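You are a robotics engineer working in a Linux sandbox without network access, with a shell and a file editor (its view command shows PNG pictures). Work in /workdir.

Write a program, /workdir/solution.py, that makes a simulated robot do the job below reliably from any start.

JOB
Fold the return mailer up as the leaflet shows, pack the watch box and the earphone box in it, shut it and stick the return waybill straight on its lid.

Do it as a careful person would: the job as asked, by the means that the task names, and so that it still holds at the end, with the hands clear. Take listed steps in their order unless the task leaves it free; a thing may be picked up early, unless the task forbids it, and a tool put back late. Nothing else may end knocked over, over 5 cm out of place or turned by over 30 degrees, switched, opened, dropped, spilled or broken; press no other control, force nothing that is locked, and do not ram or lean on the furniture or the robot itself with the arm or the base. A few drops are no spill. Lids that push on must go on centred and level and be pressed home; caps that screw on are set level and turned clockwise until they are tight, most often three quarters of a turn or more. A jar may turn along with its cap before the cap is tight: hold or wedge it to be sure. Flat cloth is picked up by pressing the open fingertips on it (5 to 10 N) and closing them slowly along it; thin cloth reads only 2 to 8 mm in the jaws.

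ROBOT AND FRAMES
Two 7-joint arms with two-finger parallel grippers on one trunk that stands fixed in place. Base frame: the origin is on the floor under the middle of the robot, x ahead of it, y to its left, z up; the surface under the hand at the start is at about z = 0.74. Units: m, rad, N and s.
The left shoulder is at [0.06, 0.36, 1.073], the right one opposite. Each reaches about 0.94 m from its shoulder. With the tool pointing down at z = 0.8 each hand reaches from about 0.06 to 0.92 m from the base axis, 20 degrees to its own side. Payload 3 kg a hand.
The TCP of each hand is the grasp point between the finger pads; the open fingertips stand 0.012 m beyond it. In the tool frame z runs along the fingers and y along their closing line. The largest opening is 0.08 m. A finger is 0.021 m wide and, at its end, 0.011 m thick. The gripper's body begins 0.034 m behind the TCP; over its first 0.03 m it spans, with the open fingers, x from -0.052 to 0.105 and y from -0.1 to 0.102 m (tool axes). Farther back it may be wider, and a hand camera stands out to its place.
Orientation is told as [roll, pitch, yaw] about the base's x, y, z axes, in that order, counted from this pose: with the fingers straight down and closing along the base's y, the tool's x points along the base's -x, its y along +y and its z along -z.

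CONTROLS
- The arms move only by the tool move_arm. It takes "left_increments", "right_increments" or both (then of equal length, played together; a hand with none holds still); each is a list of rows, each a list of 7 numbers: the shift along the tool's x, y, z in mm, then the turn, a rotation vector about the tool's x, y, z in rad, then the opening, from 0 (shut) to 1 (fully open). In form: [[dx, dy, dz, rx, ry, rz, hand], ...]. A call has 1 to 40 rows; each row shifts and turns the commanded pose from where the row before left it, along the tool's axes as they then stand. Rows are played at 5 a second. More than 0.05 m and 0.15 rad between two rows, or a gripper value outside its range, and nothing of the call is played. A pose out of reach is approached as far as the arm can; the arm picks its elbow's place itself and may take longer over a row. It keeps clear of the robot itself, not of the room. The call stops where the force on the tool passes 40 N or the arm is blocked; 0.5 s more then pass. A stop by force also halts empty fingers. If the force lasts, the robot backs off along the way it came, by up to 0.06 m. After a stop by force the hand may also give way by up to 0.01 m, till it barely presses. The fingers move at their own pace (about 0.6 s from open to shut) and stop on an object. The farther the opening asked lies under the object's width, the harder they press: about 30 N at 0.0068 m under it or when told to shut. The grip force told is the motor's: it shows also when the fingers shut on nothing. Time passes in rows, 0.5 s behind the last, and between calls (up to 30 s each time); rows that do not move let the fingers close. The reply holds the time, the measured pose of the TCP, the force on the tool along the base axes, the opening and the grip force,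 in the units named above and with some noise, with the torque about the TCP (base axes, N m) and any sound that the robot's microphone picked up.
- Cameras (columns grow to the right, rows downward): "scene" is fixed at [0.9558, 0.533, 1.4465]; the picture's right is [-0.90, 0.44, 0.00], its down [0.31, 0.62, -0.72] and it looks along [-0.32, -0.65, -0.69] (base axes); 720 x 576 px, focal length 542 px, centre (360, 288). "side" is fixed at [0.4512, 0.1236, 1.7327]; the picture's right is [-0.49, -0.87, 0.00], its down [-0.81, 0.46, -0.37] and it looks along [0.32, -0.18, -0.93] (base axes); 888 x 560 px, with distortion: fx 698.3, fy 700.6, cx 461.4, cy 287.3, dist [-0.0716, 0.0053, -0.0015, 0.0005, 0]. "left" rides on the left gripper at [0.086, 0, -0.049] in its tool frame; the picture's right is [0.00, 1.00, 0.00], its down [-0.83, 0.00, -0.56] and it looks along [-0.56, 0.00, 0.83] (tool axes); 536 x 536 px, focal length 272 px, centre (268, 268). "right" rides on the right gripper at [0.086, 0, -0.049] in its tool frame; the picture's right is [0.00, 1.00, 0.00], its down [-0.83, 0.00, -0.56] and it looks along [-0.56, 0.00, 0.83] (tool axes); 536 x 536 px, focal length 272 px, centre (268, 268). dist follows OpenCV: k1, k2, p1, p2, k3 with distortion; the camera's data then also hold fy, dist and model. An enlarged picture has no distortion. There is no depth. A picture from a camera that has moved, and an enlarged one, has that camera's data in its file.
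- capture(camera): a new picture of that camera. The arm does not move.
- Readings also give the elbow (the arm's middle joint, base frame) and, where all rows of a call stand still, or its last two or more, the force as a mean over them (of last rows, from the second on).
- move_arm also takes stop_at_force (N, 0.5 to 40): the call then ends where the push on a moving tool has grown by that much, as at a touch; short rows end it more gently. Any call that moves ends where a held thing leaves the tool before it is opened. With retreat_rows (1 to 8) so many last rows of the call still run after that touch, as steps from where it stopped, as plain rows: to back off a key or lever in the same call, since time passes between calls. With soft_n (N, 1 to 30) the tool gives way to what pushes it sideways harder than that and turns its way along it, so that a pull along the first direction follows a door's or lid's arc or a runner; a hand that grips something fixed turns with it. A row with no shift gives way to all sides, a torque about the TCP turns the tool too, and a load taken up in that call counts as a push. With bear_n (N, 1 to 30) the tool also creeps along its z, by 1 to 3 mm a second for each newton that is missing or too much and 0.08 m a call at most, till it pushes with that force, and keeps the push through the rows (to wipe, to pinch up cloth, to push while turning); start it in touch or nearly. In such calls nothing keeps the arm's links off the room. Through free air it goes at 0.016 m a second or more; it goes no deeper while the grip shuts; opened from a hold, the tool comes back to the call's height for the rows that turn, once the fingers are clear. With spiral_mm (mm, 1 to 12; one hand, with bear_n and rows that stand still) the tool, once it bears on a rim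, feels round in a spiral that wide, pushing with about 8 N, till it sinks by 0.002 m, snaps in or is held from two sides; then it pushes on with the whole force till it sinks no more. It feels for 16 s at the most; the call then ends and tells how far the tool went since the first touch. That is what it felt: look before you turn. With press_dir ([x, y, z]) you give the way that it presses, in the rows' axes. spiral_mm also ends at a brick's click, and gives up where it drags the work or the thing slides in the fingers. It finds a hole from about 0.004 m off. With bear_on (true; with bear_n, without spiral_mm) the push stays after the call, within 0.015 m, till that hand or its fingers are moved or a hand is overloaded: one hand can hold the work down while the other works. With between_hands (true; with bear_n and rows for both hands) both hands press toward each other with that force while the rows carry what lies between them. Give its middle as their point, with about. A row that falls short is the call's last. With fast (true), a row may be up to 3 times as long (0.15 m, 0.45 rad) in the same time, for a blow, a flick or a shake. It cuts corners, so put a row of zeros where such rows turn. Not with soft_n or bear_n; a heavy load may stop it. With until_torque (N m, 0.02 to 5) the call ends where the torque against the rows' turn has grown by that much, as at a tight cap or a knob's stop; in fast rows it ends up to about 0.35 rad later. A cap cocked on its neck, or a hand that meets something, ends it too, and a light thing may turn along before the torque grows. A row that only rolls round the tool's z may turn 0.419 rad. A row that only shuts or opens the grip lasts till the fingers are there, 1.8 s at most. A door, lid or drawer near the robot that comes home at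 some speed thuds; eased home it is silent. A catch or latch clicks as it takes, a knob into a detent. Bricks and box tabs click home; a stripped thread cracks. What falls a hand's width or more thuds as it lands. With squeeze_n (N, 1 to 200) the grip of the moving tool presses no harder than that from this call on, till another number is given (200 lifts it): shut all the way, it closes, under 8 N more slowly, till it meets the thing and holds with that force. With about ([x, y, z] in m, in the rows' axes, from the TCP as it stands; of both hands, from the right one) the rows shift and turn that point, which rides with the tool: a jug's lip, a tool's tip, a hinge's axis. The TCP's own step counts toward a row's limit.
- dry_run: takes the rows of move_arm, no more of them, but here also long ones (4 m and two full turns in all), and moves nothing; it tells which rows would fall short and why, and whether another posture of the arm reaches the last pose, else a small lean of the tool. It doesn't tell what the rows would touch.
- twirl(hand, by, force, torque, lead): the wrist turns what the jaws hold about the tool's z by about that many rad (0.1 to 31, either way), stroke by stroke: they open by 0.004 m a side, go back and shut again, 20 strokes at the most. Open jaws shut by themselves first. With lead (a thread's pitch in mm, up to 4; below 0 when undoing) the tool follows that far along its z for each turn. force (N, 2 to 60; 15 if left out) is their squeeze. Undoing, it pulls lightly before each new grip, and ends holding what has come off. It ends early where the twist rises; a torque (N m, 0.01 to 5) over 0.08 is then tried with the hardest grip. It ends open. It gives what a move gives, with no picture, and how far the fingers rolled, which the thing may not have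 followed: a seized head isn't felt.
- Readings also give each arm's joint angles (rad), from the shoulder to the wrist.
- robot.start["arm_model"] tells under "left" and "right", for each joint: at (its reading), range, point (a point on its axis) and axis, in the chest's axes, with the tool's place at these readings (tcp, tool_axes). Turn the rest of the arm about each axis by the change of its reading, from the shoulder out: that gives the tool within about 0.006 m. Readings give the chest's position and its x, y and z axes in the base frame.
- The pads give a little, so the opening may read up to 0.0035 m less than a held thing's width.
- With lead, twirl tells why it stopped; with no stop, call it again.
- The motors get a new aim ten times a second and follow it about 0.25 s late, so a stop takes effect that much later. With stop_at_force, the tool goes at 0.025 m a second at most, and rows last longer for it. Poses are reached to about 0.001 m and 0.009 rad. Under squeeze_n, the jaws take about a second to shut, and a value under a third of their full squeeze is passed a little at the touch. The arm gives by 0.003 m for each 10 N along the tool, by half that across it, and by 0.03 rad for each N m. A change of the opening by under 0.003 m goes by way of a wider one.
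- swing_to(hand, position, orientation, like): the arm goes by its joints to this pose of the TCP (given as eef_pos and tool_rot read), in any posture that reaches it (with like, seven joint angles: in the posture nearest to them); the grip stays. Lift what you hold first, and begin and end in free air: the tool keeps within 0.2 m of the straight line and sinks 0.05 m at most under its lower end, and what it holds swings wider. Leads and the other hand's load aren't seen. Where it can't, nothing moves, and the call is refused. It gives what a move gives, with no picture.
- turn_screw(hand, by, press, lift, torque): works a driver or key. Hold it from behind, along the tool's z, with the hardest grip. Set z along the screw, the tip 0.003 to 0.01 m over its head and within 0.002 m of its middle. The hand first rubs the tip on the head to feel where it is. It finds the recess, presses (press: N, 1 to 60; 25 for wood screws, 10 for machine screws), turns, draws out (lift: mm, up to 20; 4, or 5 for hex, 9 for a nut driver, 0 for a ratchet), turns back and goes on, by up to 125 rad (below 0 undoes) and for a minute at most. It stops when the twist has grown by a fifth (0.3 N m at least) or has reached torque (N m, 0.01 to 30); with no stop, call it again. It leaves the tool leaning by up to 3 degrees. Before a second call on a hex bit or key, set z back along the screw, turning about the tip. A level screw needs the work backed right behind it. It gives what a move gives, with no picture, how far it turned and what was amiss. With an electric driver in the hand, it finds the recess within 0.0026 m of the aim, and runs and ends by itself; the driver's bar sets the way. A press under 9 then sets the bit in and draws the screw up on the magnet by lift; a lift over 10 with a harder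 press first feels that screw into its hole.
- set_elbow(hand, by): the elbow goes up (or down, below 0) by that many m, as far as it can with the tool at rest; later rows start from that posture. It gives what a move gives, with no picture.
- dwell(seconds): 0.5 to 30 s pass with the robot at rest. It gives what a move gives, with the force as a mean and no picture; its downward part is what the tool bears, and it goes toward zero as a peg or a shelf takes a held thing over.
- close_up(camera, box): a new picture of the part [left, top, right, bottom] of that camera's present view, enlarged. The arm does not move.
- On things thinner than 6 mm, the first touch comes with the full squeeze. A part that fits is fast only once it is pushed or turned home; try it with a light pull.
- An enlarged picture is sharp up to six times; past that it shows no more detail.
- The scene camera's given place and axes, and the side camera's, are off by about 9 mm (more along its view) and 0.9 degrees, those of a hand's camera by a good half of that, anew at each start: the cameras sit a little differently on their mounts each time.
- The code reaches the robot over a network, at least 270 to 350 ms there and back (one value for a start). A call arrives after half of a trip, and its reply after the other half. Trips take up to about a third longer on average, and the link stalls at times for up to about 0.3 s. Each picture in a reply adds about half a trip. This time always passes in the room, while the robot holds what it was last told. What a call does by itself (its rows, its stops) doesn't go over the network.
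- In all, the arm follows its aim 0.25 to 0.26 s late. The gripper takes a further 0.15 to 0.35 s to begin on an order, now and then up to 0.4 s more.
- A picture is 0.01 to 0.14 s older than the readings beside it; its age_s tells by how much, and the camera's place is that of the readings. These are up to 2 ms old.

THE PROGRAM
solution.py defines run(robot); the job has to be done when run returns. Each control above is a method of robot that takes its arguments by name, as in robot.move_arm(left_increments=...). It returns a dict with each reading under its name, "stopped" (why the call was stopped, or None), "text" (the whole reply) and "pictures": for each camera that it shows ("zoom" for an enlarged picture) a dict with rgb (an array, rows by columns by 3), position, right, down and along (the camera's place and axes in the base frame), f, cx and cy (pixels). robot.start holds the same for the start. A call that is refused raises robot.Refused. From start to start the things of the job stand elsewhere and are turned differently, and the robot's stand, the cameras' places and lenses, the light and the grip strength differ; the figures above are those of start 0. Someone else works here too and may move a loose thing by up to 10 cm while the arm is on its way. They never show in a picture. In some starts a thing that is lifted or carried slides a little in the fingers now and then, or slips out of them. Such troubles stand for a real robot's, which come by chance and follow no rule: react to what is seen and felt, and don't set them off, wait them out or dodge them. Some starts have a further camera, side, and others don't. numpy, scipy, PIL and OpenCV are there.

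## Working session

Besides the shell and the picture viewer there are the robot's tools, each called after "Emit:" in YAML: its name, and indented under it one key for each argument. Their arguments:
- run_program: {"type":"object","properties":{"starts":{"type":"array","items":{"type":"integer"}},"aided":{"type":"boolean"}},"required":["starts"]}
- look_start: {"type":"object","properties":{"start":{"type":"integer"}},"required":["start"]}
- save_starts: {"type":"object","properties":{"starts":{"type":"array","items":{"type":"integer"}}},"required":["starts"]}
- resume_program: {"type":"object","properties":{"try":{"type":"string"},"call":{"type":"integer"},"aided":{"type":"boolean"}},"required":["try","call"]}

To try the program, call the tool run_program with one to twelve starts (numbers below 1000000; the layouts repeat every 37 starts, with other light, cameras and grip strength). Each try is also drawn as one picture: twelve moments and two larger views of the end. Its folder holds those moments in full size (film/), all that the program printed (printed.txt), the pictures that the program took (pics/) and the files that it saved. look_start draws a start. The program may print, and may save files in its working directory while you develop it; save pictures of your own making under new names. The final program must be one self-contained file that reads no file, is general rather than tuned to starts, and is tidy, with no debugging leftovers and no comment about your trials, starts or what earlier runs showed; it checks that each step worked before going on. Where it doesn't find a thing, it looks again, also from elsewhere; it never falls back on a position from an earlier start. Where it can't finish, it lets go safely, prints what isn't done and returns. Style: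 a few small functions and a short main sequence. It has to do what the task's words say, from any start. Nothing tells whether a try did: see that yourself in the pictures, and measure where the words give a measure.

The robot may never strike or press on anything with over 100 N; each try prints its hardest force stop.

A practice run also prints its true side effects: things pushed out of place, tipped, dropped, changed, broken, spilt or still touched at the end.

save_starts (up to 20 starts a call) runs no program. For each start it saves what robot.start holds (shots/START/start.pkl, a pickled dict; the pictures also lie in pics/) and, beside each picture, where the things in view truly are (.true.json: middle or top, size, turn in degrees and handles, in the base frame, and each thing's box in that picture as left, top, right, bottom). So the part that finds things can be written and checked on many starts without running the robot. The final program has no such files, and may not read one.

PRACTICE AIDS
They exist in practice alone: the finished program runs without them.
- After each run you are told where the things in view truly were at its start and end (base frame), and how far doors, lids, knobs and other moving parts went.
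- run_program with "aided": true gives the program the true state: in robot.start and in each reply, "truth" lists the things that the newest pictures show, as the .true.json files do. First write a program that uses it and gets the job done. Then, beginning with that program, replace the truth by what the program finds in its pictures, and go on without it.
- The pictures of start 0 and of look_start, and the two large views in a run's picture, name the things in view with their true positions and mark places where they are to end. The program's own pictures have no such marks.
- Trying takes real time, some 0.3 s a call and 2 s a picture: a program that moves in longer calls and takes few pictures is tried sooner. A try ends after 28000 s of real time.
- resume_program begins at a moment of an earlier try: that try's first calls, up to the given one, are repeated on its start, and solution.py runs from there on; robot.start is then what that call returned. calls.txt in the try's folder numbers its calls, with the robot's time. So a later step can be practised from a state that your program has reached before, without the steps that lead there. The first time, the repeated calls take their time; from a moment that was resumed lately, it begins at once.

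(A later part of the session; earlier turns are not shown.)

Emit:
run_program:
  starts: [17,2,9,14,7,21]
  aided: true

```text
start 17: the program ran to its end; ended at 618 s after 205 calls; force stops 0; side effects: none; picture: runs/056_start17/film.png
truly, at the start (base frame, m): return mailer middle [0.496, -0.049, 0.741], turned -85.0 degrees; watch box middle [0.57, 0.255, 0.749], turned -16.0 degrees; return mailer inside top [0.5, -0.049, 0.743], turned -85.0 degrees; earphone box middle [0.752, 0.164, 0.749], turned -120.0 degrees; return waybill middle [0.515, -0.358, 0.815], turned -88.0 degrees; return mailer left back ear middle [0.576, 0.086, 0.741], turned to 0.0 degrees (shut 90.0, open 0.0); return mailer left lid wing middle [0.67, 0.083, 0.741], turned to 0.0 degrees (shut 90.0, open 0.0); return mailer left inner wall middle [0.477, 0.154, 0.741], turned to 0.0 degrees (shut 90.0, open 0.0); return mailer left wall top middle [0.48, 0.12, 0.741], turned to 0.0 degrees (shut 90.0, open 0.0); return mailer left outer wall middle [0.484, 0.086, 0.741], turned to 0.0 degrees (shut 90.0, open 0.0); label feeder middle [0.547, -0.357, 0.777], turned -88.0 degrees; return mailer right inner wall middle [0.514, -0.252, 0.741], turned to 0.0 degrees (shut 90.0, open 0.0); return mailer right wall top middle [0.511, -0.218, 0.741], turned to 0.0 degrees (shut 90.0, open 0.0); return mailer lid middle [0.68, -0.032, 0.741], turned to -0.0 degrees (shut 90.0, open 0.0); return mailer right outer wall middle [0.508, -0.183, 0.741], turned to 0.0 degrees (shut 90.0, open 0.0); return mailer back wall middle [0.589, -0.04, 0.741], turned to -0.0 degrees (shut 90.0, open 0.0)
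truly, at the end (base frame, m): return mailer middle [0.518, -0.031, 0.741], turned -91.0 degrees; watch box middle [0.57, 0.255, 0.749], turned -16.0 degrees; return mailer inside top [0.522, -0.031, 0.743], turned -91.0 degrees; earphone box middle [0.752, 0.164, 0.749], turned -120.0 degrees; return waybill middle [0.515, -0.358, 0.815], turned -88.0 degrees; label feeder middle [0.547, -0.357, 0.777], turned -88.0 degrees; return mailer right lid wing middle [0.612, -0.148, 0.86], turned to 0.6 degrees (shut 90.0, open 0.0); return mailer left lid wing middle [0.62, 0.083, 0.859], turned to -8.3 degrees (shut 90.0, open 0.0); return mailer left inner wall middle [0.521, 0.164, 0.773], turned to -0.1 degrees (shut 90.0, open 0.0); return mailer right inner wall middle [0.514, -0.235, 0.742], turned to -0.0 degrees (shut 90.0, open 0.0); return mailer left wall top middle [0.521, 0.138, 0.751], turned to 35.6 degrees (shut 90.0, open 0.0); return mailer right back ear middle [0.588, -0.159, 0.77], turned to -4.6 degrees (shut 90.0, open 0.0); barrel plug middle [0.584, -0.51, 0.746], turned -90.0 degrees; return mailer right wall top middle [0.515, -0.2, 0.742], turned to 0.1 degrees (shut 90.0, open 0.0); return mailer left back ear middle [0.564, 0.075, 0.778], turned to 75.3 degrees (shut 90.0, open 0.0); return mailer left front ear middle [0.472, 0.077, 0.779], turned to 74.4 degrees (shut 90.0, open 0.0)
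truly, parts that move: return mailer left back ear turns from 90 (shut) to 0 (open) degrees: 0 at the start, -18.4 to 75.4 on the way, 75.3 at the end; return mailer left lid wing turns from 90 (shut) to 0 (open) degrees: 0 at the start, -20.8 to 0.1 on the way, -8.3 at the end; return mailer left inner wall turns from 90 (shut) to 0 (open) degrees: 0 at the start, -0.4 to 11.6 on the way, -0.1 at the end; return mailer left wall top turns from 90 (shut) to 0 (open) degrees: 0 at the start, -0.5 to 38.6 on the way, 35.6 at the end; return mailer left outer wall turns from 90 (shut) to 0 (open) degrees: 0 at the start, -2.1 to 18.5 on the way, 6.1 at the end; return mailer right inner wall turns from 90 (shut) to 0 (open) degrees: 0 at the start, 0 to 0 on the way, -0 at the end; return mailer right wall top turns from 90 (shut) to 0 (open) degrees: 0 at the start, 0 to 0.1 on the way, 0.1 at the end; return mailer lid turns from 90 (shut) to 0 (open) degrees: -0 at the start, -5.5 to 2.6 on the way, -0.4 at the end
== 0s #0 finding the things
  15s see mailer  err [2.7 3.  0.9]  cpu 1.9
== 15s #10 raising the front wall [495.6 -48.8 -84.7] 334.0
  182s see mailer  err [-0.9 -0.4  0.6] front=40/42 cpu 2.2
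== 182s #65 creasing the back wall [429.1 -34.4 -92.4] 334.0
  240s pinned | front=79 | M [495. -30.   1.] -90.0 0 | F 2.0 21.0 w 2.7 0.0
  262s see mailer  err [-0.6  1.7  0.2] back=31/32 cpu 2.3
== 262s #95 raising the back wall [495.4 -28.3 -89.8] 334.0
  290s see mailer  err [ 0.5  0.7 -0. ]  cpu 2.3
  326s flat | Lbear=-14 Lwing=-20 lid=-6 back=143 Rbear=-14 front=68 | M [520. -30.   0.] -92.0 0 | F 19.0 24.0 w 79.9 0.0
  344s see mailer  err [ 1.1  0.1 -0.5]  cpu 2.3
== 344s #124 folding the left ears [519.1 -31.9 -91.5] 334.0
  399s hooked | back=82 Rbear=-6 front=80 | M [518. -31.   2.] -91.0 1 | F 1.0 0.0 w 71.5 2.7
  444s see mailer  err [0.2 0.1 0.3] Lbear=79/75 Lfear=20/71 cpu 2.2
   CHEAT Lfear 20 70.9
== 444s #161 raising the left wall [519.2 -31.9 -91.7] 334.0
  470s on finger | Lbear=75 Linner=12 Ltop=13 Louter=18 Rbear=-6 Lfear=70 front=86 | M [521. -32.   2.] -92.0 1 | F 2.0 3.0 w 0.0 2.8
  484s see mailer  err [ 0.4 -0.5  0.3] Ltop=0/34 Louter=24/5 cpu 2.1
   CHEAT Ltop 0 34.4
   CHEAT Louter 24 5.3
  509s on finger | Lbear=75 Ltop=39 Louter=11 Rbear=-4 Lfear=72 front=88 | M [519. -32.   2.] -91.0 1 | F 0.0 1.0 w 0.1 2.7
  523s see mailer  err [ 0.7  0.6 -0.6] Louter=5/6 cpu 2.4
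  549s on finger | Lbear=75 Ltop=38 Louter=11 Rbear=-4 Lfear=73 front=88 | M [519. -31.   2.] -92.0 1 | F 1.0 1.0 w 0.0 2.7
  563s see mailer  err [0.3 0.8 0.2] Louter=7/6 cpu 2.1
  589s on finger | Lbear=75 Ltop=38 Louter=10 Rbear=-4 Lfear=74 front=88 | M [519. -30.   2.] -91.0 1 | F 1.0 1.0 w 0.0 2.7
  602s see mailer  err [ 0.1  0.  -0.6] Louter=7/6 cpu 2.2
Not done: raising the left wall, locking the left wall, folding the right ears, raising the right wall, locking the right wall, packing the earphone box, packing the watch box, folding the tuck flap, folding the right wing, folding the left wing, shutting the lid, laying the waybill on the lid, pressing the waybill on
  618s end | Lbear=75 Lwing=-8 Ltop=36 Rbear=-5 Lfear=74 | M [518. -31.   0.] -91.0 0 | F 1.0 1.0 w 79.6 80.1

start 2: the program ran to its end; ended at 350 s after 136 calls; force stops 0; side effects: none; picture: runs/056_start2/film.png
truly, at the start (base frame, m): return mailer middle [0.473, 0.023, 0.741], turned -97.0 degrees; watch box middle [0.385, 0.329, 0.749], turned 9.0 degrees; return mailer inside top [0.477, 0.023, 0.743], turned -97.0 degrees; earphone box middle [0.608, 0.309, 0.749], turned -155.0 degrees; return waybill middle [0.398, -0.351, 0.815], turned -68.0 degrees; return mailer left inner wall middle [0.497, 0.226, 0.741], turned to 0.0 degrees (shut 90.0, open 0.0); return mailer left wall top middle [0.493, 0.192, 0.741], turned to 0.0 degrees (shut 90.0, open 0.0); return mailer left outer wall middle [0.489, 0.157, 0.741], turned to 0.0 degrees (shut 90.0, open 0.0); return mailer left back ear middle [0.579, 0.139, 0.741], turned to 0.0 degrees (shut 90.0, open 0.0); return mailer right lid wing middle [0.643, -0.114, 0.741], turned to 0.0 degrees (shut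 90.0, open 0.0); return mailer left front ear middle [0.397, 0.16, 0.741], turned to -0.0 degrees (shut 90.0, open 0.0); return mailer right back ear middle [0.549, -0.114, 0.741], turned to 0.0 degrees (shut 90.0, open 0.0); return mailer lid middle [0.656, 0.001, 0.741], turned to -0.0 degrees (shut 90.0, open 0.0); return mailer back wall middle [0.565, 0.012, 0.741], turned to -0.0 degrees (shut 90.0, open 0.0); return mailer left lid wing middle [0.671, 0.116, 0.741], turned to 0.0 degrees (shut 90.0, open 0.0); return mailer tuck flap middle [0.743, -0.009, 0.741], turned to -0.0 degrees (shut 90.0, open 0.0)
truly, at the end (base frame, m): return mailer middle [0.376, 0.016, 0.742], turned -89.0 degrees; watch box middle [0.385, 0.329, 0.749], turned 9.0 degrees; return mailer inside top [0.38, 0.016, 0.743], turned -89.0 degrees; earphone box middle [0.608, 0.309, 0.749], turned -155.0 degrees; return waybill middle [0.398, -0.351, 0.815], turned -68.0 degrees; label feeder middle [0.427, -0.339, 0.777], turned -68.0 degrees; barrel plug middle [0.534, -0.46, 0.746], turned -90.0 degrees; return mailer right inner wall middle [0.38, -0.189, 0.742], turned to 0.0 degrees (shut 90.0, open 0.0); return mailer left inner wall middle [0.372, 0.22, 0.742], turned to -0.0 degrees (shut 90.0, open 0.0); barrel plug middle [0.534, -0.507, 0.746], turned -90.0 degrees; return mailer left back ear middle [0.465, 0.145, 0.742], turned to 0.0 degrees (shut 90.0, open 0.0); return mailer right back ear middle [0.47, -0.11, 0.742], turned to 0.0 degrees (shut 90.0, open 0.0); return mailer left lid wing middle [0.559, 0.135, 0.742], turned to 0.0 degrees (shut 90.0, open 0.0); return mailer right wall top middle [0.379, -0.154, 0.741], turned to -0.0 degrees (shut 90.0, open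 0.0); lock lead middle [0.419, -0.484, 0.743]; return mailer left wall top middle [0.373, 0.185, 0.742], turned to 0.1 degrees (shut 90.0, open 0.0)
truly, parts that move: return mailer left inner wall turns from 90 (shut) to 0 (open) degrees: 0 at the start, 0 to 0 on the way, -0 at the end; return mailer left wall top turns from 90 (shut) to 0 (open) degrees: 0 at the start, 0 to 0.1 on the way, 0.1 at the end; return mailer left outer wall turns from 90 (shut) to 0 (open) degrees: 0 at the start, 0 to 0 on the way, -0 at the end; return mailer left back ear turns from 90 (shut) to 0 (open) degrees: 0 at the start, 0 to 0 on the way, 0 at the end; return mailer right lid wing turns from 90 (shut) to 0 (open) degrees: 0 at the start, 0 to 0 on the way, 0 at the end; return mailer left front ear turns from 90 (shut) to 0 (open) degrees: -0 at the start, -0 to -0 on the way, 0 at the end; return mailer right back ear turns from 90 (shut) to 0 (open) degrees: 0 at the start, 0 to 0 on the way, 0 at the end; return mailer lid turns from 90 (shut) to 0 (open) degrees: -0 at the start, -0 to -0 on the way, 0 at the end
== 0s #0 finding the things
  14s see mailer  err [-7.2  3.9 -0.4]  cpu 1.7
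   CHEAT pose
== 14s #10 raising the front wall [472.7  22.9 -96.9] 285.0
TROUBLE 193s #73 an arm fell short ['raise_front_wall:849', 'move:264']
  193s at trouble |  | M [376.  16.   1.] -89.0 0 | F 1.0 1.0 w 79.8 0.2
TROUBLE 239s #92 an arm fell short ['raise_front_wall:849', 'move:264']
  239s at trouble |  | M [376.  16.   1.] -89.0 0 | F 1.0 1.0 w 79.8 0.0
TROUBLE 285s #111 an arm fell short ['raise_front_wall:849', 'move:264']
  285s at trouble |  | M [376.  16.   1.] -89.0 0 | F 0.0 1.0 w 79.8 0.1
TROUBLE 330s #130 an arm fell short ['raise_front_wall:849', 'move:264']
  330s at trouble |  | M [376.  16.   1.] -89.0 0 | F 1.0 1.0 w 79.8 0.2
Not done: raising the front wall, creasing the back wall, raising the back wall, folding the left ears, raising the left wall, locking the left wall, folding the right ears, raising the right wall, locking the right wall, packing the earphone box, packing the watch box, folding the tuck flap, folding the right wing, folding the left wing, shutting the lid, laying the waybill on the lid, pressing the waybill on
  350s end |  | M [376.  16.   1.] -89.0 0 | F 1.0 1.0 w 79.8 80.2

start 9: the program ran to its end; ended at 626 s after 219 calls; force stops 0; side effects: none; picture: runs/056_start9/film.png
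truly, at the start (base frame, m): return mailer middle [0.57, -0.094, 0.741], turned -114.0 degrees; watch box middle [0.533, 0.163, 0.749], turned 2.0 degrees; return mailer inside top [0.573, -0.096, 0.743], turned -114.0 degrees; earphone box middle [0.805, 0.052, 0.749], turned 159.0 degrees; return waybill middle [0.674, -0.464, 0.815], turned -53.0 degrees; return mailer right inner wall middle [0.486, -0.28, 0.741], turned to 0.0 degrees (shut 90.0, open 0.0); return mailer right wall top middle [0.5, -0.249, 0.741], turned to 0.0 degrees (shut 90.0, open 0.0); return mailer right outer wall middle [0.514, -0.217, 0.741], turned to 0.0 degrees (shut 90.0, open 0.0); return mailer right front ear middle [0.434, -0.172, 0.741], turned to -0.0 degrees (shut 90.0, open 0.0); return mailer right back ear middle [0.601, -0.248, 0.741], turned to 0.0 degrees (shut 90.0, open 0.0); return mailer left inner wall middle [0.654, 0.092, 0.741], turned to 0.0 degrees (shut 90.0, open 0.0); label feeder middle [0.699, -0.445, 0.777], turned -53.0 degrees; return mailer left wall top middle [0.64, 0.061, 0.741], turned to 0.0 degrees (shut 90.0, open 0.0); return mailer right lid wing middle [0.691, -0.276, 0.741], turned to 0.0 degrees (shut 90.0, open 0.0); return mailer left outer wall middle [0.626, 0.029, 0.741], turned to 0.0 degrees (shut 90.0, open 0.0); return mailer left front ear middle [0.539, 0.06, 0.741], turned to -0.0 degrees (shut 90.0, open 0.0)
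truly, at the end (base frame, m): return mailer middle [0.528, -0.115, 0.741], turned -90.0 degrees; watch box middle [0.533, 0.163, 0.749], turned 2.0 degrees; return mailer inside top [0.532, -0.115, 0.743], turned -90.0 degrees; earphone box middle [0.805, 0.052, 0.749], turned 159.0 degrees; return waybill middle [0.674, -0.464, 0.815], turned -53.0 degrees; return mailer right lid wing middle [0.614, -0.231, 0.863], turned to 0.7 degrees (shut 90.0, open 0.0); return mailer left lid wing middle [0.619, 0.0, 0.862], turned to -8.8 degrees (shut 90.0, open 0.0); label feeder middle [0.699, -0.445, 0.777], turned -53.0 degrees; return mailer right inner wall middle [0.527, -0.319, 0.742], turned to -0.0 degrees (shut 90.0, open 0.0); return mailer left inner wall middle [0.529, 0.089, 0.742], turned to 0.6 degrees (shut 90.0, open 0.0); return mailer right back ear middle [0.599, -0.243, 0.77], turned to -5.5 degrees (shut 90.0, open 0.0); return mailer right wall top middle [0.527, -0.285, 0.742], turned to -0.0 degrees (shut 90.0, open 0.0); return mailer left wall top middle [0.529, 0.055, 0.742], turned to 0.9 degrees (shut 90.0, open 0.0); return mailer left back ear middle [0.577, 0.002, 0.776], turned to 51.6 degrees (shut 90.0, open 0.0); return mailer left front ear middle [0.481, -0.009, 0.78], turned to 77.6 degrees (shut 90.0, open 0.0); return mailer right front ear middle [0.454, -0.242, 0.77], turned to 0.0 degrees (shut 90.0, open 0.0)
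truly, parts that move: return mailer right inner wall turns from 90 (shut) to 0 (open) degrees: 0 at the start, 0 to 0 on the way, -0 at the end; return mailer right wall top turns from 90 (shut) to 0 (open) degrees: 0 at the start, 0 to 0 on the way, -0 at the end; return mailer right outer wall turns from 90 (shut) to 0 (open) degrees: 0 at the start, 0 to 1.4 on the way, 0 at the end; return mailer right front ear turns from 90 (shut) to 0 (open) degrees: -0 at the start, -0 to -0 on the way, 0 at the end; return mailer right back ear turns from 90 (shut) to 0 (open) degrees: 0 at the start, -17.7 to 0.8 on the way, -5.5 at the end; return mailer left inner wall turns from 90 (shut) to 0 (open) degrees: 0 at the start, 0 to 0.9 on the way, 0.6 at the end; return mailer left wall top turns from 90 (shut) to 0 (open) degrees: 0 at the start, -0.4 to 1.1 on the way, 0.9 at the end; return mailer right lid wing turns from 90 (shut) to 0 (open) degrees: 0 at the start, 0 to 0.8 on the way, 0.7 at the end
g the things
  16s see mailer  err [-1.4  5.3 -1.1]  cpu 1.8
   CHEAT pose
== 16s #10 raising the front wall [ 569.5  -94.  -114.7] 434.0
  134s see mailer  err [-1.  -0.3 -0.3] front=37/38 cpu 2.0
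== 134s #44 creasing the back wall [ 534.  -120.3  -96.3] 434.0
  187s pinned | front=78 | M [ 528. -120.    0.] -90.0 0 | F 4.0 22.0 w 2.7 0.1
  208s see mailer  err [ 0.3  1.  -0. ] back=31/31 cpu 2.5
== 208s #69 raising the back wall [ 526.3 -119.   -90. ] 434.0
  208s see watch box  err [1.4 2.6 0.3]  cpu 0.9
  230s see mailer  err [-0.2  0.7 -0.1] front=67/68 cpu 2.3
  259s flat | Rbear=-12 back=143 Lbear=-12 Lwing=-23 front=68 | M [ 517. -119.    0.] -92.0 0 | F 18.0 24.0 w 79.8 0.2
  276s see mailer  err [ 1.7  0.6 -0.5] back=88/84 Lwing=0/-10 cpu 2.3
== 276s #93 folding the left ears [ 515.7 -120.4  -92.5] 434.0
  345s hooked | Rbear=-6 back=83 front=88 | M [ 525. -111.    1.] -90.0 0 | F 2.0 1.0 w 71.7 2.9
TROUBLE 355s #118 an arm fell short ['fold_ears:931', 'visit:353', 'go:350', 'leap:328', 'move:264']
  355s at trouble | Rbear=-6 back=82 front=88 | M [ 525. -112.    1.] -90.0 0 | F 0.0 1.0 w 79.5 2.9
   CHEAT Lbear 0 44.2
  419s hooked | Rbear=-6 back=76 front=76 | M [ 525. -112.    1.] -90.0 1 | F 1.0 0.0 w 71.8 2.9
TROUBLE 432s #146 an arm fell short ['fold_ears:931', 'visit:354', 'move:264']
  432s at trouble | Lfear=138 Lbear=48 Lwing=-11 front=76 | M [ 526. -112.    1.] -90.0 1 | F 1.0 1.0 w 79.8 2.9
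   CHEAT Lfear 0 73.3
  505s hooked | Rbear=-6 Lfear=73 back=75 front=79 | M [ 527. -114.    1.] -90.0 0 | F 1.0 0.0 w 72.0 2.8
TROUBLE 520s #180 an arm fell short ['fold_ears:931', 'visit:354', 'move:264']
  520s at trouble | Lfear=135 Lbear=50 Lwing=-9 front=79 | M [ 527. -114.    1.] -90.0 0 | F 1.0 1.0 w 79.7 2.8
  591s hooked | Rbear=-6 Lfear=76 back=75 front=79 | M [ 528. -115.    1.] -90.0 1 | F 1.0 1.0 w 71.9 2.7
TROUBLE 606s #212 an arm fell short ['fold_ears:931', 'visit:354', 'move:264']
  606s at trouble | Lfear=136 Lbear=52 Lwing=-9 front=79 | M [ 527. -115.    1.] -90.0 1 | F 1.0 1.0 w 79.8 2.7
Not done: folding the left ears, raising the left wall, locking the left wall, folding the right ears, raising the right wall, locking the right wall, packing the earphone box, packing the watch box, folding the tuck flap, folding the right wing, folding the left wing, shutting the lid, laying the waybill on the lid, pressing the waybill on
  626s end | Rbear=-6 Lfear=78 Lbear=52 Lwing=-9 | M [ 528. -115.    0.] -90.0 0 | F 1.0 1.0 w 79.9 79.8

start 14: the program ran to its end; ended at 239 s after 93 calls; force stops 4, the hardest at 42 N; side effects: none; picture: runs/056_start14/film.png
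truly, at the start (base frame, m): return mailer middle [0.467, -0.16, 0.741], turned -78.0 degrees; watch box middle [0.51, 0.178, 0.749], turned 9.0 degrees; return mailer inside top [0.471, -0.159, 0.743], turned -78.0 degrees; earphone box middle [0.661, 0.112, 0.749], turned -177.0 degrees; return waybill middle [0.6, -0.396, 0.815], turned -108.0 degrees; label feeder middle [0.631, -0.406, 0.777], turned -108.0 degrees; return mailer right inner wall middle [0.51, -0.36, 0.741], turned to 0.0 degrees (shut 90.0, open 0.0); return mailer right wall top middle [0.503, -0.326, 0.741], turned to 0.0 degrees (shut 90.0, open 0.0); return mailer left inner wall middle [0.423, 0.039, 0.741], turned to 0.0 degrees (shut 90.0, open 0.0); return mailer right outer wall middle [0.496, -0.292, 0.741], turned to 0.0 degrees (shut 90.0, open 0.0); return mailer left wall top middle [0.43, 0.006, 0.741], turned to 0.0 degrees (shut 90.0, open 0.0); return mailer left back ear middle [0.529, -0.016, 0.741], turned to 0.0 degrees (shut 90.0, open 0.0); return mailer right back ear middle [0.584, -0.265, 0.741], turned to 0.0 degrees (shut 90.0, open 0.0); return mailer left outer wall middle [0.438, -0.028, 0.741], turned to 0.0 degrees (shut 90.0, open 0.0); return mailer right front ear middle [0.404, -0.304, 0.741], turned to -0.0 degrees (shut 90.0, open 0.0); return mailer left lid wing middle [0.623, -0.008, 0.741], turned to 0.0 degrees (shut 90.0, open 0.0)
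truly, at the end (base frame, m): return mailer middle [0.467, -0.16, 0.741], turned -78.0 degrees; watch box middle [0.51, 0.178, 0.749], turned 9.0 degrees; return mailer inside top [0.471, -0.159, 0.743], turned -78.0 degrees; earphone box middle [0.661, 0.112, 0.749], turned -177.0 degrees; return waybill middle [0.601, -0.396, 0.815], turned -108.0 degrees; label feeder middle [0.631, -0.406, 0.777], turned -108.0 degrees; return mailer right inner wall middle [0.51, -0.36, 0.741], turned to 0.0 degrees (shut 90.0, open 0.0); barrel plug middle [0.584, -0.61, 0.746], turned -90.0 degrees; return mailer left inner wall middle [0.423, 0.039, 0.741], turned to 0.0 degrees (shut 90.0, open 0.0); return mailer right wall top middle [0.503, -0.326, 0.741], turned to 0.0 degrees (shut 90.0, open 0.0); lock lead middle [0.469, -0.634, 0.743]; return mailer left back ear middle [0.529, -0.016, 0.741], turned to 0.0 degrees (shut 90.0, open 0.0); return mailer left wall top middle [0.43, 0.006, 0.741], turned to 0.0 degrees (shut 90.0, open 0.0); barrel plug middle [0.584, -0.657, 0.746], turned -90.0 degrees; return mailer right outer wall middle [0.496, -0.292, 0.741], turned to 0.0 degrees (shut 90.0, open 0.0); return mailer left lid wing middle [0.623, -0.008, 0.741], turned to 0.0 degrees (shut 90.0, open 0.0)
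truly, parts that move: return mailer right inner wall turns from 90 (shut) to 0 (open) degrees: 0 at the start, 0 to 0 on the way, 0 at the end; return mailer right wall top turns from 90 (shut) to 0 (open) degrees: 0 at the start, 0 to 0 on the way, 0 at the end; return mailer left inner wall turns from 90 (shut) to 0 (open) degrees: 0 at the start, 0 to 0 on the way, 0 at the end; return mailer right outer wall turns from 90 (shut) to 0 (open) degrees: 0 at the start, 0 to 0 on the way, 0 at the end; return mailer left wall top turns from 90 (shut) to 0 (open) degrees: 0 at the start, 0 to 0 on the way, 0 at the end; return mailer left back ear turns from 90 (shut) to 0 (open) degrees: 0 at the start, 0 to 0 on the way, 0 at the end; return mailer right back ear turns from 90 (shut) to 0 (open) degrees: 0 at the start, 0 to 0 on the way, 0 at the end; return mailer left outer wall turns from 90 (shut) to 0 (open) degrees: 0 at the start, 0 to 0 on the way, 0 at the end

TROUBLE 69s #23 stopped in row 6 (right hand): the force on the tool passed its limit at 42 N (the readings are from after the stop); the commanded pose is now the measured one ['raise_front_wall:835', 'bring_to_edge:829', 'slide_blank:817', 'move:258']
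  69s at trouble |  | M [ 467. -160.    0.] -78.0 0 | F 1.0 3.0 w 79.8 79.8
  88s see earphone box  err [ 0.7 -3.   0.1]  cpu 1.0
   ! 117s #44 stopped in row 3 (right hand): the force on the tool passed its limit at 40 N (the readings are from after the stop); the commanded pose is now the measured one
TROUBLE 117s #44 stopped in row 3 (right hand): the force on the tool passed its limit at 40 N (the readings are from after the stop); the commanded pose is now the measured one ['raise_front_wall:835', 'bring_to_edge:829', 'slide_blank:817', 'move:258']
  117s at trouble |  | M [ 467. -160.    0.] -78.0 0 | F 1.0 4.0 w 79.8 79.9
  136s see earphone box  err [ 0.8 -2.9  0.1]  cpu 1.1
   ! 167s #65 stopped in row 3 (right hand): the force on the tool passed its limit at 40 N (the readings are from after the stop); the commanded pose is now the measured one
TROUBLE 167s #65 stopped in row 3 (right hand): the force on the tool passed its limit at 40 N (the readings are from after the stop); the commanded pose is now the measured one ['raise_front_wall:835', 'bring_to_edge:829', 'slide_blank:817', 'move:258']
  167s at trouble |  | M [ 467. -160.    0.] -78.0 0 | F 1.0 1.0 w 79.8 80.1
  186s see earphone box  err [ 0.7 -3.1  0.3]  cpu 1.2
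   ! 216s #86 stopped in row 3 (right hand): the force on the tool passed its limit at 40 N (the readings are from after the stop); the commanded pose is now the measured one
TROUBLE 216s #86 stopped in row 3 (right hand): the force on the tool passed its limit at 40 N (the readings are from after the stop); the commanded pose is now the measured one ['raise_front_wall:835', 'bring_to_edge:829', 'slide_blank:817', 'move:258']
  216s at trouble |  | M [ 467. -160.    0.] -78.0 0 | F 1.0 1.0 w 79.8 80.1
Not done: raising the front wall, creasing the back wall, raising the back wall, folding the left ears, raising the left wall, locking the left wall, folding the right ears, raising the right wall, locking the right wall, packing the earphone box, packing the watch box, folding the tuck flap, folding the right wing, folding the left wing, shutting the lid, laying the waybill on the lid, pressing the waybill on
  239s end |  | M [ 467. -160.    0.] -78.0 0 | F 0.0 1.0 w 79.8 80.1

start 7: the program ran to its end; ended at 635 s after 223 calls; force stops 0; side effects: none; picture: runs/056_start7/film.png
truly, at the start (base frame, m): return mailer middle [0.508, -0.102, 0.741], turned -126.0 degrees; watch box middle [0.426, 0.156, 0.749], turned -12.0 degrees; return mailer inside top [0.512, -0.104, 0.743], turned -126.0 degrees; earphone box middle [0.737, 0.133, 0.749], turned -135.0 degrees; return waybill middle [0.432, -0.48, 0.815], turned -123.0 degrees; return mailer right lid wing middle [0.591, -0.304, 0.741], turned to 0.0 degrees (shut 90.0, open 0.0); return mailer right back ear middle [0.508, -0.259, 0.741], turned to 0.0 degrees (shut 90.0, open 0.0); return mailer left front ear middle [0.509, 0.055, 0.741], turned to -0.0 degrees (shut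 90.0, open 0.0); return mailer left inner wall middle [0.628, 0.063, 0.741], turned to 0.0 degrees (shut 90.0, open 0.0); return mailer left wall top middle [0.608, 0.036, 0.741], turned to 0.0 degrees (shut 90.0, open 0.0); return mailer left outer wall middle [0.588, 0.007, 0.741], turned to 0.0 degrees (shut 90.0, open 0.0); return mailer lid middle [0.658, -0.21, 0.741], turned to -0.0 degrees (shut 90.0, open 0.0); return mailer back wall middle [0.584, -0.157, 0.741], turned to -0.0 degrees (shut 90.0, open 0.0); label feeder middle [0.459, -0.497, 0.777], turned -123.0 degrees; return mailer right outer wall middle [0.429, -0.211, 0.741], turned to 0.0 degrees (shut 90.0, open 0.0); return mailer right wall top middle [0.409, -0.239, 0.741], turned to 0.0 degrees (shut 90.0, open 0.0)
truly, at the end (base frame, m): return mailer middle [0.521, -0.114, 0.741], turned -91.0 degrees; watch box middle [0.426, 0.162, 0.749], turned -6.0 degrees; return mailer inside top [0.525, -0.114, 0.743], turned -91.0 degrees; earphone box middle [0.737, 0.133, 0.749], turned -135.0 degrees; return waybill middle [0.432, -0.48, 0.815], turned -123.0 degrees; return mailer right lid wing middle [0.612, -0.231, 0.862], turned to 0.6 degrees (shut 90.0, open 0.0); label feeder middle [0.459, -0.497, 0.777], turned -123.0 degrees; return mailer left lid wing middle [0.619, 0.0, 0.861], turned to -9.1 degrees (shut 90.0, open 0.0); return mailer left inner wall middle [0.524, 0.09, 0.743], turned to 0.8 degrees (shut 90.0, open 0.0); return mailer right inner wall middle [0.518, -0.318, 0.742], turned to 0.0 degrees (shut 90.0, open 0.0); return mailer right back ear middle [0.591, -0.242, 0.77], turned to -5.4 degrees (shut 90.0, open 0.0); return mailer left wall top middle [0.524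, 0.056, 0.742], turned to 0.9 degrees (shut 90.0, open 0.0); return mailer right wall top middle [0.519, -0.284, 0.742], turned to 0.1 degrees (shut 90.0, open 0.0); return mailer left back ear middle [0.571, 0.002, 0.776], turned to 52.9 degrees (shut 90.0, open 0.0); barrel plug middle [0.584, -0.61, 0.746], turned -90.0 degrees; return mailer left front ear middle [0.475, -0.009, 0.78], turned to 80.1 degrees (shut 90.0, open 0.0)
truly, parts that move: return mailer right lid wing turns from 90 (shut) to 0 (open) degrees: 0 at the start, 0 to 0.8 on the way, 0.6 at the end; return mailer right back ear turns from 90 (shut) to 0 (open) degrees: 0 at the start, -17.8 to 0.6 on the way, -5.4 at the end; return mailer left front ear turns from 90 (shut) to 0 (open) degrees: -0 at the start, -0 to 138 on the way, 80.1 at the end; return mailer left inner wall turns from 90 (shut) to 0 (open) degrees: 0 at the start, 0 to 1.1 on the way, 0.8 at the end; return mailer left wall top turns from 90 (shut) to 0 (open) degrees: 0 at the start, -0.5 to 1.2 on the way, 0.9 at the end; return mailer left outer wall turns from 90 (shut) to 0 (open) degrees: 0 at the start, -2 to 0.6 on the way, 0 at the end; return mailer lid turns from 90 (shut) to 0 (open) degrees: -0 at the start, -4.8 to 3 on the way, -0.3 at the end; return mailer back wall turns from 90 (shut) to 0 (open) degrees: -0 at the start, -0 to 144 on the way, 75.7 at the end
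== 0s #0 finding the things
  15s see mailer  err [-6.1 -1.8 -0.2]  cpu 1.8
   CHEAT pose
== 15s #10 raising the front wall [ 508.3 -102.2 -126. ] 334.0
  130s see mailer  err [-0.6 -0.5 -0.4] front=41/43 cpu 2.1
== 130s #43 creasing the back wall [ 430.4 -135.5  -92.4] 334.0
  172s pinned | front=78 | M [ 496. -129.    1.] -90.0 0 | F 3.0 21.0 w 2.8 0.1
  193s see mailer  err [-0.8 -0.4 -0.2] back=30/31 cpu 2.5
== 193s #64 raising the back wall [ 495.2 -128.4  -89.2] 334.0
  220s see mailer  err [ 0.2 -0.3 -0.5] front=69/68 cpu 2.3
  255s flat | Rbear=-13 lid=-5 back=143 front=68 Lbear=-13 Lwing=-26 | M [ 519. -109.    0.] -92.0 0 | F 18.0 22.0 w 79.5 0.2
  272s see mailer  err [ 1.9 -0.7  0.4] back=84/83 Lwing=0/-11 cpu 2.4
== 272s #91 folding the left ears [ 517.9 -111.7  -91.6] 334.0
  337s hooked | Rbear=-6 back=82 front=80 | M [ 517. -111.    2.] -91.0 1 | F 1.0 1.0 w 72.2 2.7
TROUBLE 352s #116 an arm fell short ['fold_ears:931', 'visit:354', 'move:264']
  352s at trouble | Rbear=-6 Lfear=138 front=80 Lbear=22 Lwing=-12 | M [ 518. -111.    2.] -92.0 1 | F 1.0 2.0 w 80.1 2.7
   CHEAT Lfear 0 73.4
   CHEAT Lbear 0 21.7
  425s hooked | Rbear=-6 Lfear=74 back=80 front=82 | M [ 519. -112.    1.] -92.0 0 | F 1.0 2.0 w 71.8 2.6
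TROUBLE 440s #150 an arm fell short ['fold_ears:931', 'visit:354', 'move:264']
  440s at trouble | Rbear=-6 Lfear=138 front=82 Lbear=49 Lwing=-12 | M [ 519. -112.    1.] -92.0 0 | F 1.0 1.0 w 79.5 2.6
  512s hooked | Rbear=-6 Lfear=77 back=77 front=82 | M [ 520. -113.    1.] -91.0 0 | F 1.0 1.0 w 71.5 2.8
TROUBLE 527s #183 an arm fell short ['fold_ears:931', 'visit:354', 'move:264']
  527s at trouble | Rbear=-6 Lfear=137 front=82 Lbear=51 Lwing=-10 | M [ 521. -113.    1.] -92.0 0 | F 1.0 1.0 w 79.5 2.8
  599s hooked | Rbear=-6 Lfear=79 back=76 front=82 | M [ 521. -113.    1.] -91.0 1 | F 1.0 0.0 w 71.9 2.9
TROUBLE 614s #216 an arm fell short ['fold_ears:931', 'visit:354', 'move:264']
  614s at trouble | Lfear=138 front=82 Lbear=53 Lwing=-9 | M [ 521. -113.    1.] -91.0 1 | F 1.0 1.0 w 79.6 2.9
Not done: folding the left ears, raising the left wall, locking the left wall, folding the right ears, raising the right wall, locking the right wall, packing the earphone box, packing the watch box, folding the tuck flap, folding the right wing, folding the left wing, shutting the lid, laying the waybill on the lid, pressing the waybill on
  634s end | Rbear=-5 Lfear=80 Lbear=53 Lwing=-9 | M [ 521. -114.    0.] -91.0 0 | F 1.0 1.0 w 79.7 79.9

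start 21: the program ran to its end; ended at 846 s after 304 calls; force stops 4, the hardest at 51 N; side effects: none; picture: runs/056_start21/film.png
truly, at the start (base frame, m): return mailer middle [0.557, 0.044, 0.741], turned -90.0 degrees; watch box middle [0.499, 0.354, 0.749], turned 91.0 degrees; return mailer inside top [0.561, 0.044, 0.743], turned -90.0 degrees; earphone box middle [0.827, 0.243, 0.749], turned -148.0 degrees; return waybill middle [0.709, -0.242, 0.815], turned -80.0 degrees; return mailer right inner wall middle [0.555, -0.16, 0.741], turned to 0.0 degrees (shut 90.0, open 0.0); return mailer right wall top middle [0.556, -0.126, 0.741], turned to 0.0 degrees (shut 90.0, open 0.0); label feeder middle [0.741, -0.237, 0.777], turned -80.0 degrees; return mailer right outer wall middle [0.556, -0.091, 0.741], turned to 0.0 degrees (shut 90.0, open 0.0); return mailer right back ear middle [0.648, -0.084, 0.741], turned to 0.0 degrees (shut 90.0, open 0.0); return mailer left inner wall middle [0.559, 0.248, 0.741], turned to 0.0 degrees (shut 90.0, open 0.0); return mailer left wall top middle [0.559, 0.214, 0.741], turned to 0.0 degrees (shut 90.0, open 0.0); return mailer right front ear middle [0.464, -0.083, 0.741], turned to -0.0 degrees (shut 90.0, open 0.0); return mailer left outer wall middle [0.558, 0.179, 0.741], turned to 0.0 degrees (shut 90.0, open 0.0); return mailer right lid wing middle [0.742, -0.073, 0.741], turned to 0.0 degrees (shut 90.0, open 0.0); return mailer left back ear middle [0.65, 0.171, 0.741], turned to 0.0 degrees (shut 90.0, open 0.0)
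truly, at the end (base frame, m): return mailer middle [0.522, 0.013, 0.741], turned -92.0 degrees; watch box middle [0.499, 0.354, 0.749], turned 91.0 degrees; return mailer inside top [0.526, 0.012, 0.743], turned -92.0 degrees; earphone box middle [0.827, 0.243, 0.749], turned -148.0 degrees; return waybill middle [0.709, -0.242, 0.815], turned -80.0 degrees; return mailer right lid wing middle [0.605, -0.105, 0.863], turned to 0.1 degrees (shut 90.0, open 0.0); return mailer left lid wing middle [0.616, 0.125, 0.862], turned to -11.0 degrees (shut 90.0, open 0.0); return mailer left wall top middle [0.527, 0.164, 0.786], turned to 35.9 degrees (shut 90.0, open 0.0); return mailer left inner wall middle [0.526, 0.139, 0.806], turned to 70.8 degrees (shut 90.0, open 0.0); return mailer right inner wall middle [0.516, -0.191, 0.742], turned to -0.0 degrees (shut 90.0, open 0.0); lock lead middle [0.568, -0.434, 0.743]; label feeder middle [0.741, -0.237, 0.777], turned -80.0 degrees; return mailer right back ear middle [0.589, -0.117, 0.77], turned to -6.7 degrees (shut 90.0, open 0.0); barrel plug middle [0.684, -0.41, 0.746], turned -90.0 degrees; return mailer right wall top middle [0.517, -0.157, 0.742], turned to 0.1 degrees (shut 90.0, open 0.0); return mailer left outer wall middle [0.526, 0.14, 0.762], turned to 40.9 degrees (shut 90.0, open 0.0)
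truly, parts that move: return mailer right inner wall turns from 90 (shut) to 0 (open) degrees: 0 at the start, 0 to 0 on the way, -0 at the end; return mailer right wall top turns from 90 (shut) to 0 (open) degrees: 0 at the start, 0 to 0.1 on the way, 0.1 at the end; return mailer right outer wall turns from 90 (shut) to 0 (open) degrees: 0 at the start, 0 to 1.2 on the way, 0 at the end; return mailer right back ear turns from 90 (shut) to 0 (open) degrees: 0 at the start, -19.3 to 0.3 on the way, -6.7 at the end; return mailer left inner wall turns from 90 (shut) to 0 (open) degrees: 0 at the start, 0 to 118.9 on the way, 70.8 at the end; return mailer left wall top turns from 90 (shut) to 0 (open) degrees: 0 at the start, -0.6 to 65.1 on the way, 35.9 at the end; return mailer right front ear turns from 90 (shut) to 0 (open) degrees: -0 at the start, -0 to -0 on the way, 0 at the end; return mailer left outer wall turns from 90 (shut) to 0 (open) degrees: 0 at the start, -2 to 90.4 on the way, 40.9 at the end
79/88 cpu 2.3
  627s nudged | Rbear=-7 Lwing=-11 back=84 front=88 | M [518.  18.   2.] -92.0 1 | F 1.0 0.0 w 0.0 2.8
   ! 650s #224 stopped in row 29 (left hand): the force on the tool passed its limit at 51 N (the readings are from after the stop); the commanded pose is now the measured one
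TROUBLE 650s #224 stopped in row 29 (left hand): the force on the tool passed its limit at 51 N (the readings are from after the stop); the commanded pose is now the measured one ['roll_side_wall:987', 'visit:354', 'move:258']
  650s at trouble | Linner=69 Ltop=47 Louter=50 Lbear=81 Lfear=86 Lwing=-11 back=83 front=88 | M [519.  16.   1.] -92.0 0 | F 6.0 2.0 w 47.0 2.8
   CHEAT Ltop 82 35.9
  705s see mailer  err [3.2 1.3 0.1]  cpu 2.9
  722s nudged | Rbear=-7 Lfear=80 Lwing=-11 back=83 front=60 | M [518.  16.   2.] -92.0 2 | F 0.0 1.0 w 0.0 2.9
   ! 736s #259 stopped in row 27 (left hand): the force on the tool passed its limit at 46 N (the readings are from after the stop); the commanded pose is now the measured one
TROUBLE 736s #259 stopped in row 27 (left hand): the force on the tool passed its limit at 46 N (the readings are from after the stop); the commanded pose is now the measured one ['roll_side_wall:987', 'visit:354', 'move:258']
  736s at trouble | Linner=71 Ltop=42 Louter=42 Lbear=80 Lfear=82 Lwing=-11 back=80 front=62 | M [519.  14.   2.] -92.0 1 | F 5.0 2.0 w 46.1 2.9
   CHEAT front 45 68.1
   CHEAT front 52 81.7
  797s nudged | Rbear=-7 Lwing=-11 back=83 front=82 | M [522.  13.   1.] -92.0 0 | F 1.0 1.0 w 0.0 2.5
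   ! 819s #296 stopped in row 28 (left hand): the force on the tool passed its limit at 50 N (the readings are from after the stop); the commanded pose is now the measured one
TROUBLE 819s #296 stopped in row 28 (left hand): the force on the tool passed its limit at 50 N (the readings are from after the stop); the commanded pose is now the measured one ['roll_side_wall:987', 'visit:354', 'move:258']
  819s at trouble | Linner=74 Ltop=43 Louter=42 Lbear=80 Lfear=78 Lwing=-11 back=79 front=82 | M [523.  13.   1.] -92.0 0 | F 5.0 1.0 w 46.2 2.5
Not done: locking the left wall, folding the right ears, raising the right wall, locking the right wall, packing the earphone box, packing the watch box, folding the tuck flap, folding the right wing, folding the left wing, shutting the lid, laying the waybill on the lid, pressing the waybill on
  846s end | Rbear=-7 Linner=71 Ltop=36 Louter=41 Lwing=-11 | M [522.  13.   0.] -92.0 0 | F 0.0 1.0 w 80.1 79.8
```

```bash
cd /workdir; sed -n 1,16p /tmp/ps.log; pkill -f "sleep 45"; pkill -f "seq 1 60"; head -c 3000 runs/056_start21/printed.txt; cat > dev/log.py <<'EOF'
import sys,pickle,glob,numpy as np
np.set_printoptions(precision=2,suppress=True,linewidth=220)
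def load(run): return pickle.load(open(glob.glob(f'/workdir/runs/{run}*/dev.pkl')[0],'rb'))
if __name__=='__main__':
    d=load(sys.argv[1]); a,b=int(sys.argv[2]),int(sys.argv[3])
    for n,t,r in d['log']:
        if a<=n<=b:
            print(n,f'{t:.0f}s',r['stopped'] or '',r.get('sound',''))
            for s in('left','right'): print('    ',s[0],np.round(np.array(r[s+'_eef_pos'])*1000-[0,0,740]),np.round(np.degrees(r[s+'_tool_rot'])),'q',np.array(r[s+'_joint angles']),'F',np.array(r[s+'_contact_force']),'elbow',np.array(r[s+'_elbow']))
EOF
python3 dev/log.py 056_start2/ 70 73 2>/dev/null || python3 dev/log.py 056_start2 70 73
```

```text
14:06:05
%CPU     ELAPSED     TIME COMMAND
 0.4    06:00:16 00:01:32 /process_api --firecracker-init --addr 0.0.0.0:2024 --max-ws-buffer-size 32768 --block-local-c
 0.4       28:06 00:00:07 [kdamond.0]
14:06:50
%CPU     ELAPSED     TIME COMMAND
14:07:35
%CPU     ELAPSED     TIME COMMAND
14:08:20
== 0s #0 finding the things
  15s see earphone box  err [ 0.9 -1.3  2.5]  cpu 1.2
== 15s #10 raising the front wall [556.1  43.7 -90.3] 436.0
  15s see earphone box  err [ 1.4 -1.8  2.7]  cpu 1.0
  80s see earphone box  err [ 1.4 -1.7  2.5]  cpu 1.1
  123s see mailer  err [-1.3 -0.2  0.7] front=35/34 cpu 2.0
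== 123s #40 creasing the back wall [550.7  35.8 -80.3] 436.0
  123s see earphone box  err [ 1.6 -1.9  4.2]  cpu 1.1
  194s pinned | front=77 | M [529.  30.   0.] -90.0 0 | F 20.0 10.0 w 0.1 2.9
   ! 205s #66 stopped in row 7 (right hand): the force on the tool passed its limit at 40 N (the readings are from after the stop); the commanded pose is now the measured one
TROUBLE 205s #66 stopped in row 7 (right hand): the force on the tool passed its limit at 40 N (the readings are from after the stop); the commanded pose is now the measured one ['raise_back_wall:873', 'move:258']
  205s at trouble | back=26 front=68 | M [544.  24.   1.] -90.0 0 | F 1.0 1.0 w 0.1 3.0
  222s see earphone box  err [ 1.7 -2.1  2.9]  cpu 1.2
  278s pinned | front=78 | M [526.  19.   2.] -90.0 1 | F 20.0 2.0 w 0.1 2.8
  299s see mailer  err [ 1.1 -0.8  0.3] back=29/30 cpu 2.3
== 299s #108 raising the back wall [527.1  18.2 -89.7] 436.0
  299s see earphone box  err [ 1.8 -2.2  4.8]  cpu 1.1
  322s see mailer  err [-0.4  0.1 -0.1] front=46/68 cpu 2.3
   CHEAT front 46 67.9
  359s flat | Rbear=-14 Lbear=-14 Lwing=-26 back=144 front=68 lid=-5 | M [519.  20.   0.] -92.0 0 | F 19.0 24.0 w 80.1 0.0
  378s see mailer  err [ 0.8 -0.4 -0.7] Lwing=0/-11 back=85/84 front=45/68 cpu 2.2
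   CHEAT front 45 67.7
== 378s #138 folding the left ears [517.8  17.6 -91.7] 436.0
   CHEAT front 44 67.7
   CHEAT front 44 67.7
  435s hooked | Rbear=-7 back=82 front=81 | M [518.  18.   2.] -92.0 1 | F 1.0 1.0 w 72.5 2.8
  482s see mailer  err [ 0.9 -0.4  0.3] Lbear=88/72 Lfear=31/74 front=53/81 cpu 2.2
   CHEAT Lfear 31 74.2
   CHEAT front 53 81.1
== 482s #175 raising the left wall [518.9  16.6 -91.7] 436.0
   CHEAT front 36 81.1
   CHEAT Lfear 101 74.2
   CHEAT front 34 81.1
  507s on finger | Rbear=-7 Linner=9 Ltop=10 Louter=22 Lbear=72 Lfear=74 front=87 | M [519.  17.   2.] -92.0 1 | F 1.0 3.0 w 0.2 2.8
  521s see mailer  err [-1.6  0.3 -0.1] Louter=41/40 Lfear=95/83 front=31/88 cpu 2.1
   CHEAT front 31 87.9
== 521s #185 locking the left wall [516.4  17.3 -92.1] 436.0
   CHEAT Lfear 109 83.3
   CHEAT front 38 87.9
   CHEAT Lfear 104 83.3
   CHEAT front 32 87.9
  541s nudged | Rbear=-7 Lwing=-11 back=84 front=88 | M [518.  17.   1.] -92.0 1 | F 2.0 1.0 w 0.0 2.8
   ! 566s #196 stopped in row 40 (left hand): the held thing left the tool; the commanded pose is now the measured one
  568s down | Linner=104 Ltop=64 Louter=89 Lbear=89 Lfear=90 Lwing=-11 back=82 front=88 | M [518.  18.   1.] -92.0 1 | F 2.0 2.0 w 18.7 2.8
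  574s pressed 22 27.6 0 | Linner=117 Ltop=63 Louter=90 Lbear=90 Lfear=90 Lwing=-11 back=83 front=89 | M [518.  17.   1.] -92.0 0 | F 14.0 2.0 w 8.9 2.8
  579s pressed 19 25.8 0 | 70 218s  
     l [566. 350. 270.] [ -0. -12. -90.] q [ 0.12 -0.04 -0.16  2.29  0.26  0.92 -1.76] F [-0.6 -0.9 -0.3] elbow [0.13 0.37 1.39]
     r [ 566. -292.  267.] [ -0. -12.  90.] q [-1.52 -0.67  1.45  2.23  0.94  1.24 -2.13] F [-0.7 -1.   0.2] elbow [ 0.13 -0.17  1.33]
```

```bash
cd /workdir; sed -i "s#runs/{run}\*/dev.pkl#runs/{run}/dev.pkl#" dev/log.py; sed -i "s#runs/{run}\*/dev.pkl#runs/{run}/dev.pkl#" mk; python3 dev/log.py 056_start2 66 73; tail -c +3000 runs/056_start21/printed.txt | head -12 | cut -c1-220; ls runs/056_start21/film
```

```text
67 184s  
     l [392.  75.  56.] [ 0. 30.  1.] q [0.33 0.44 0.28 2.28 0.23 0.89 0.44] F [1.  0.3 0.2] elbow [0.25 0.27 1.33]
     r [221. -48.  95.] [  -0.   30. -179.] q [ 1.56  0.01 -0.42  2.82 -1.43  0.47 -0.66] F [ 0.2  0.1 -0.8] elbow [ 0.09 -0.28  1.39]
73 193s  
     l [393.  75.  21.] [ 0. 30.  1.] q [0.33 0.53 0.27 2.26 0.22 0.82 0.43] F [-0.2  0.1  0.5] elbow [0.27 0.27 1.31]
     r [222. -47.  -8.] [  -0.   30. -179.] q [ 1.52  0.45 -0.34  2.61 -1.83  0.35 -0.13] F [ 1.1 -0.6 -0.2] elbow [ 0.1  -0.16  1.32]
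 Linner=118 Ltop=62 Louter=90 Lbear=90 Lfear=90 Lwing=-11 back=83 front=89 | M [518.  17.   1.] -92.0 0 | F 17.0 3.0 w 8.6 2.8
  585s pressed 20 25.9 0 | Linner=118 Ltop=62 Louter=90 Lbear=90 Lfear=90 Lwing=-11 back=83 front=89 | M [518.  16.   1.] -92.0 0 | F 16.0 3.0 w 8.6 2.8
  590s pressed 20 24.0 0 | Linner=114 Ltop=65 Louter=90 Lbear=90 Lfear=90 Lwing=-11 back=83 front=89 | M [518.  16.   1.] -92.0 0 | F 13.0 3.0 w 9.5 2.8
  606s see mailer  err [ 2.  -0.8 -0.3] Linner=98/71 cpu 2.7
   CHEAT Linner 98 71.0
  606s see mailer  err [ 2.9 -1.2 -0.3] front=79/88 cpu 2.2
  606s see mailer  err [ 3.  -1.5 -0.3] front=79/88 cpu 2.3
  627s nudged | Rbear=-7 Lwing=-11 back=84 front=88 | M [518.  18.   2.] -92.0 1 | F 1.0 0.0 w 0.0 2.8
   ! 650s #224 stopped in row 29 (left hand): the force on the tool passed its limit at 51 N (the readings are from after the stop); the commanded pose is now the measured one
TROUBLE 650s #224 stopped in row 29 (left hand): the force on the tool passed its limit at 51 N (the readings are from after the stop); the commanded pose is now the measured one ['roll_side_wall:987', 'visit:354', 'move
  650s at trouble | Linner=69 Ltop=47 Louter=50 Lbear=81 Lfear=86 Lwing=-11 back=83 front=88 | M [519.  16.   1.] -92.0 0 | F 6.0 2.0 w 47.0 2.8
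   CHEAT Ltop 82 35.9
00_0s.png
01_60s.png
02_116s.png
03_167s.png
04_222s.png
05_285s.png
06_400s.png
07_514s.png
08_607s.png
09_697s.png
10_772s.png
11_846s.png
```

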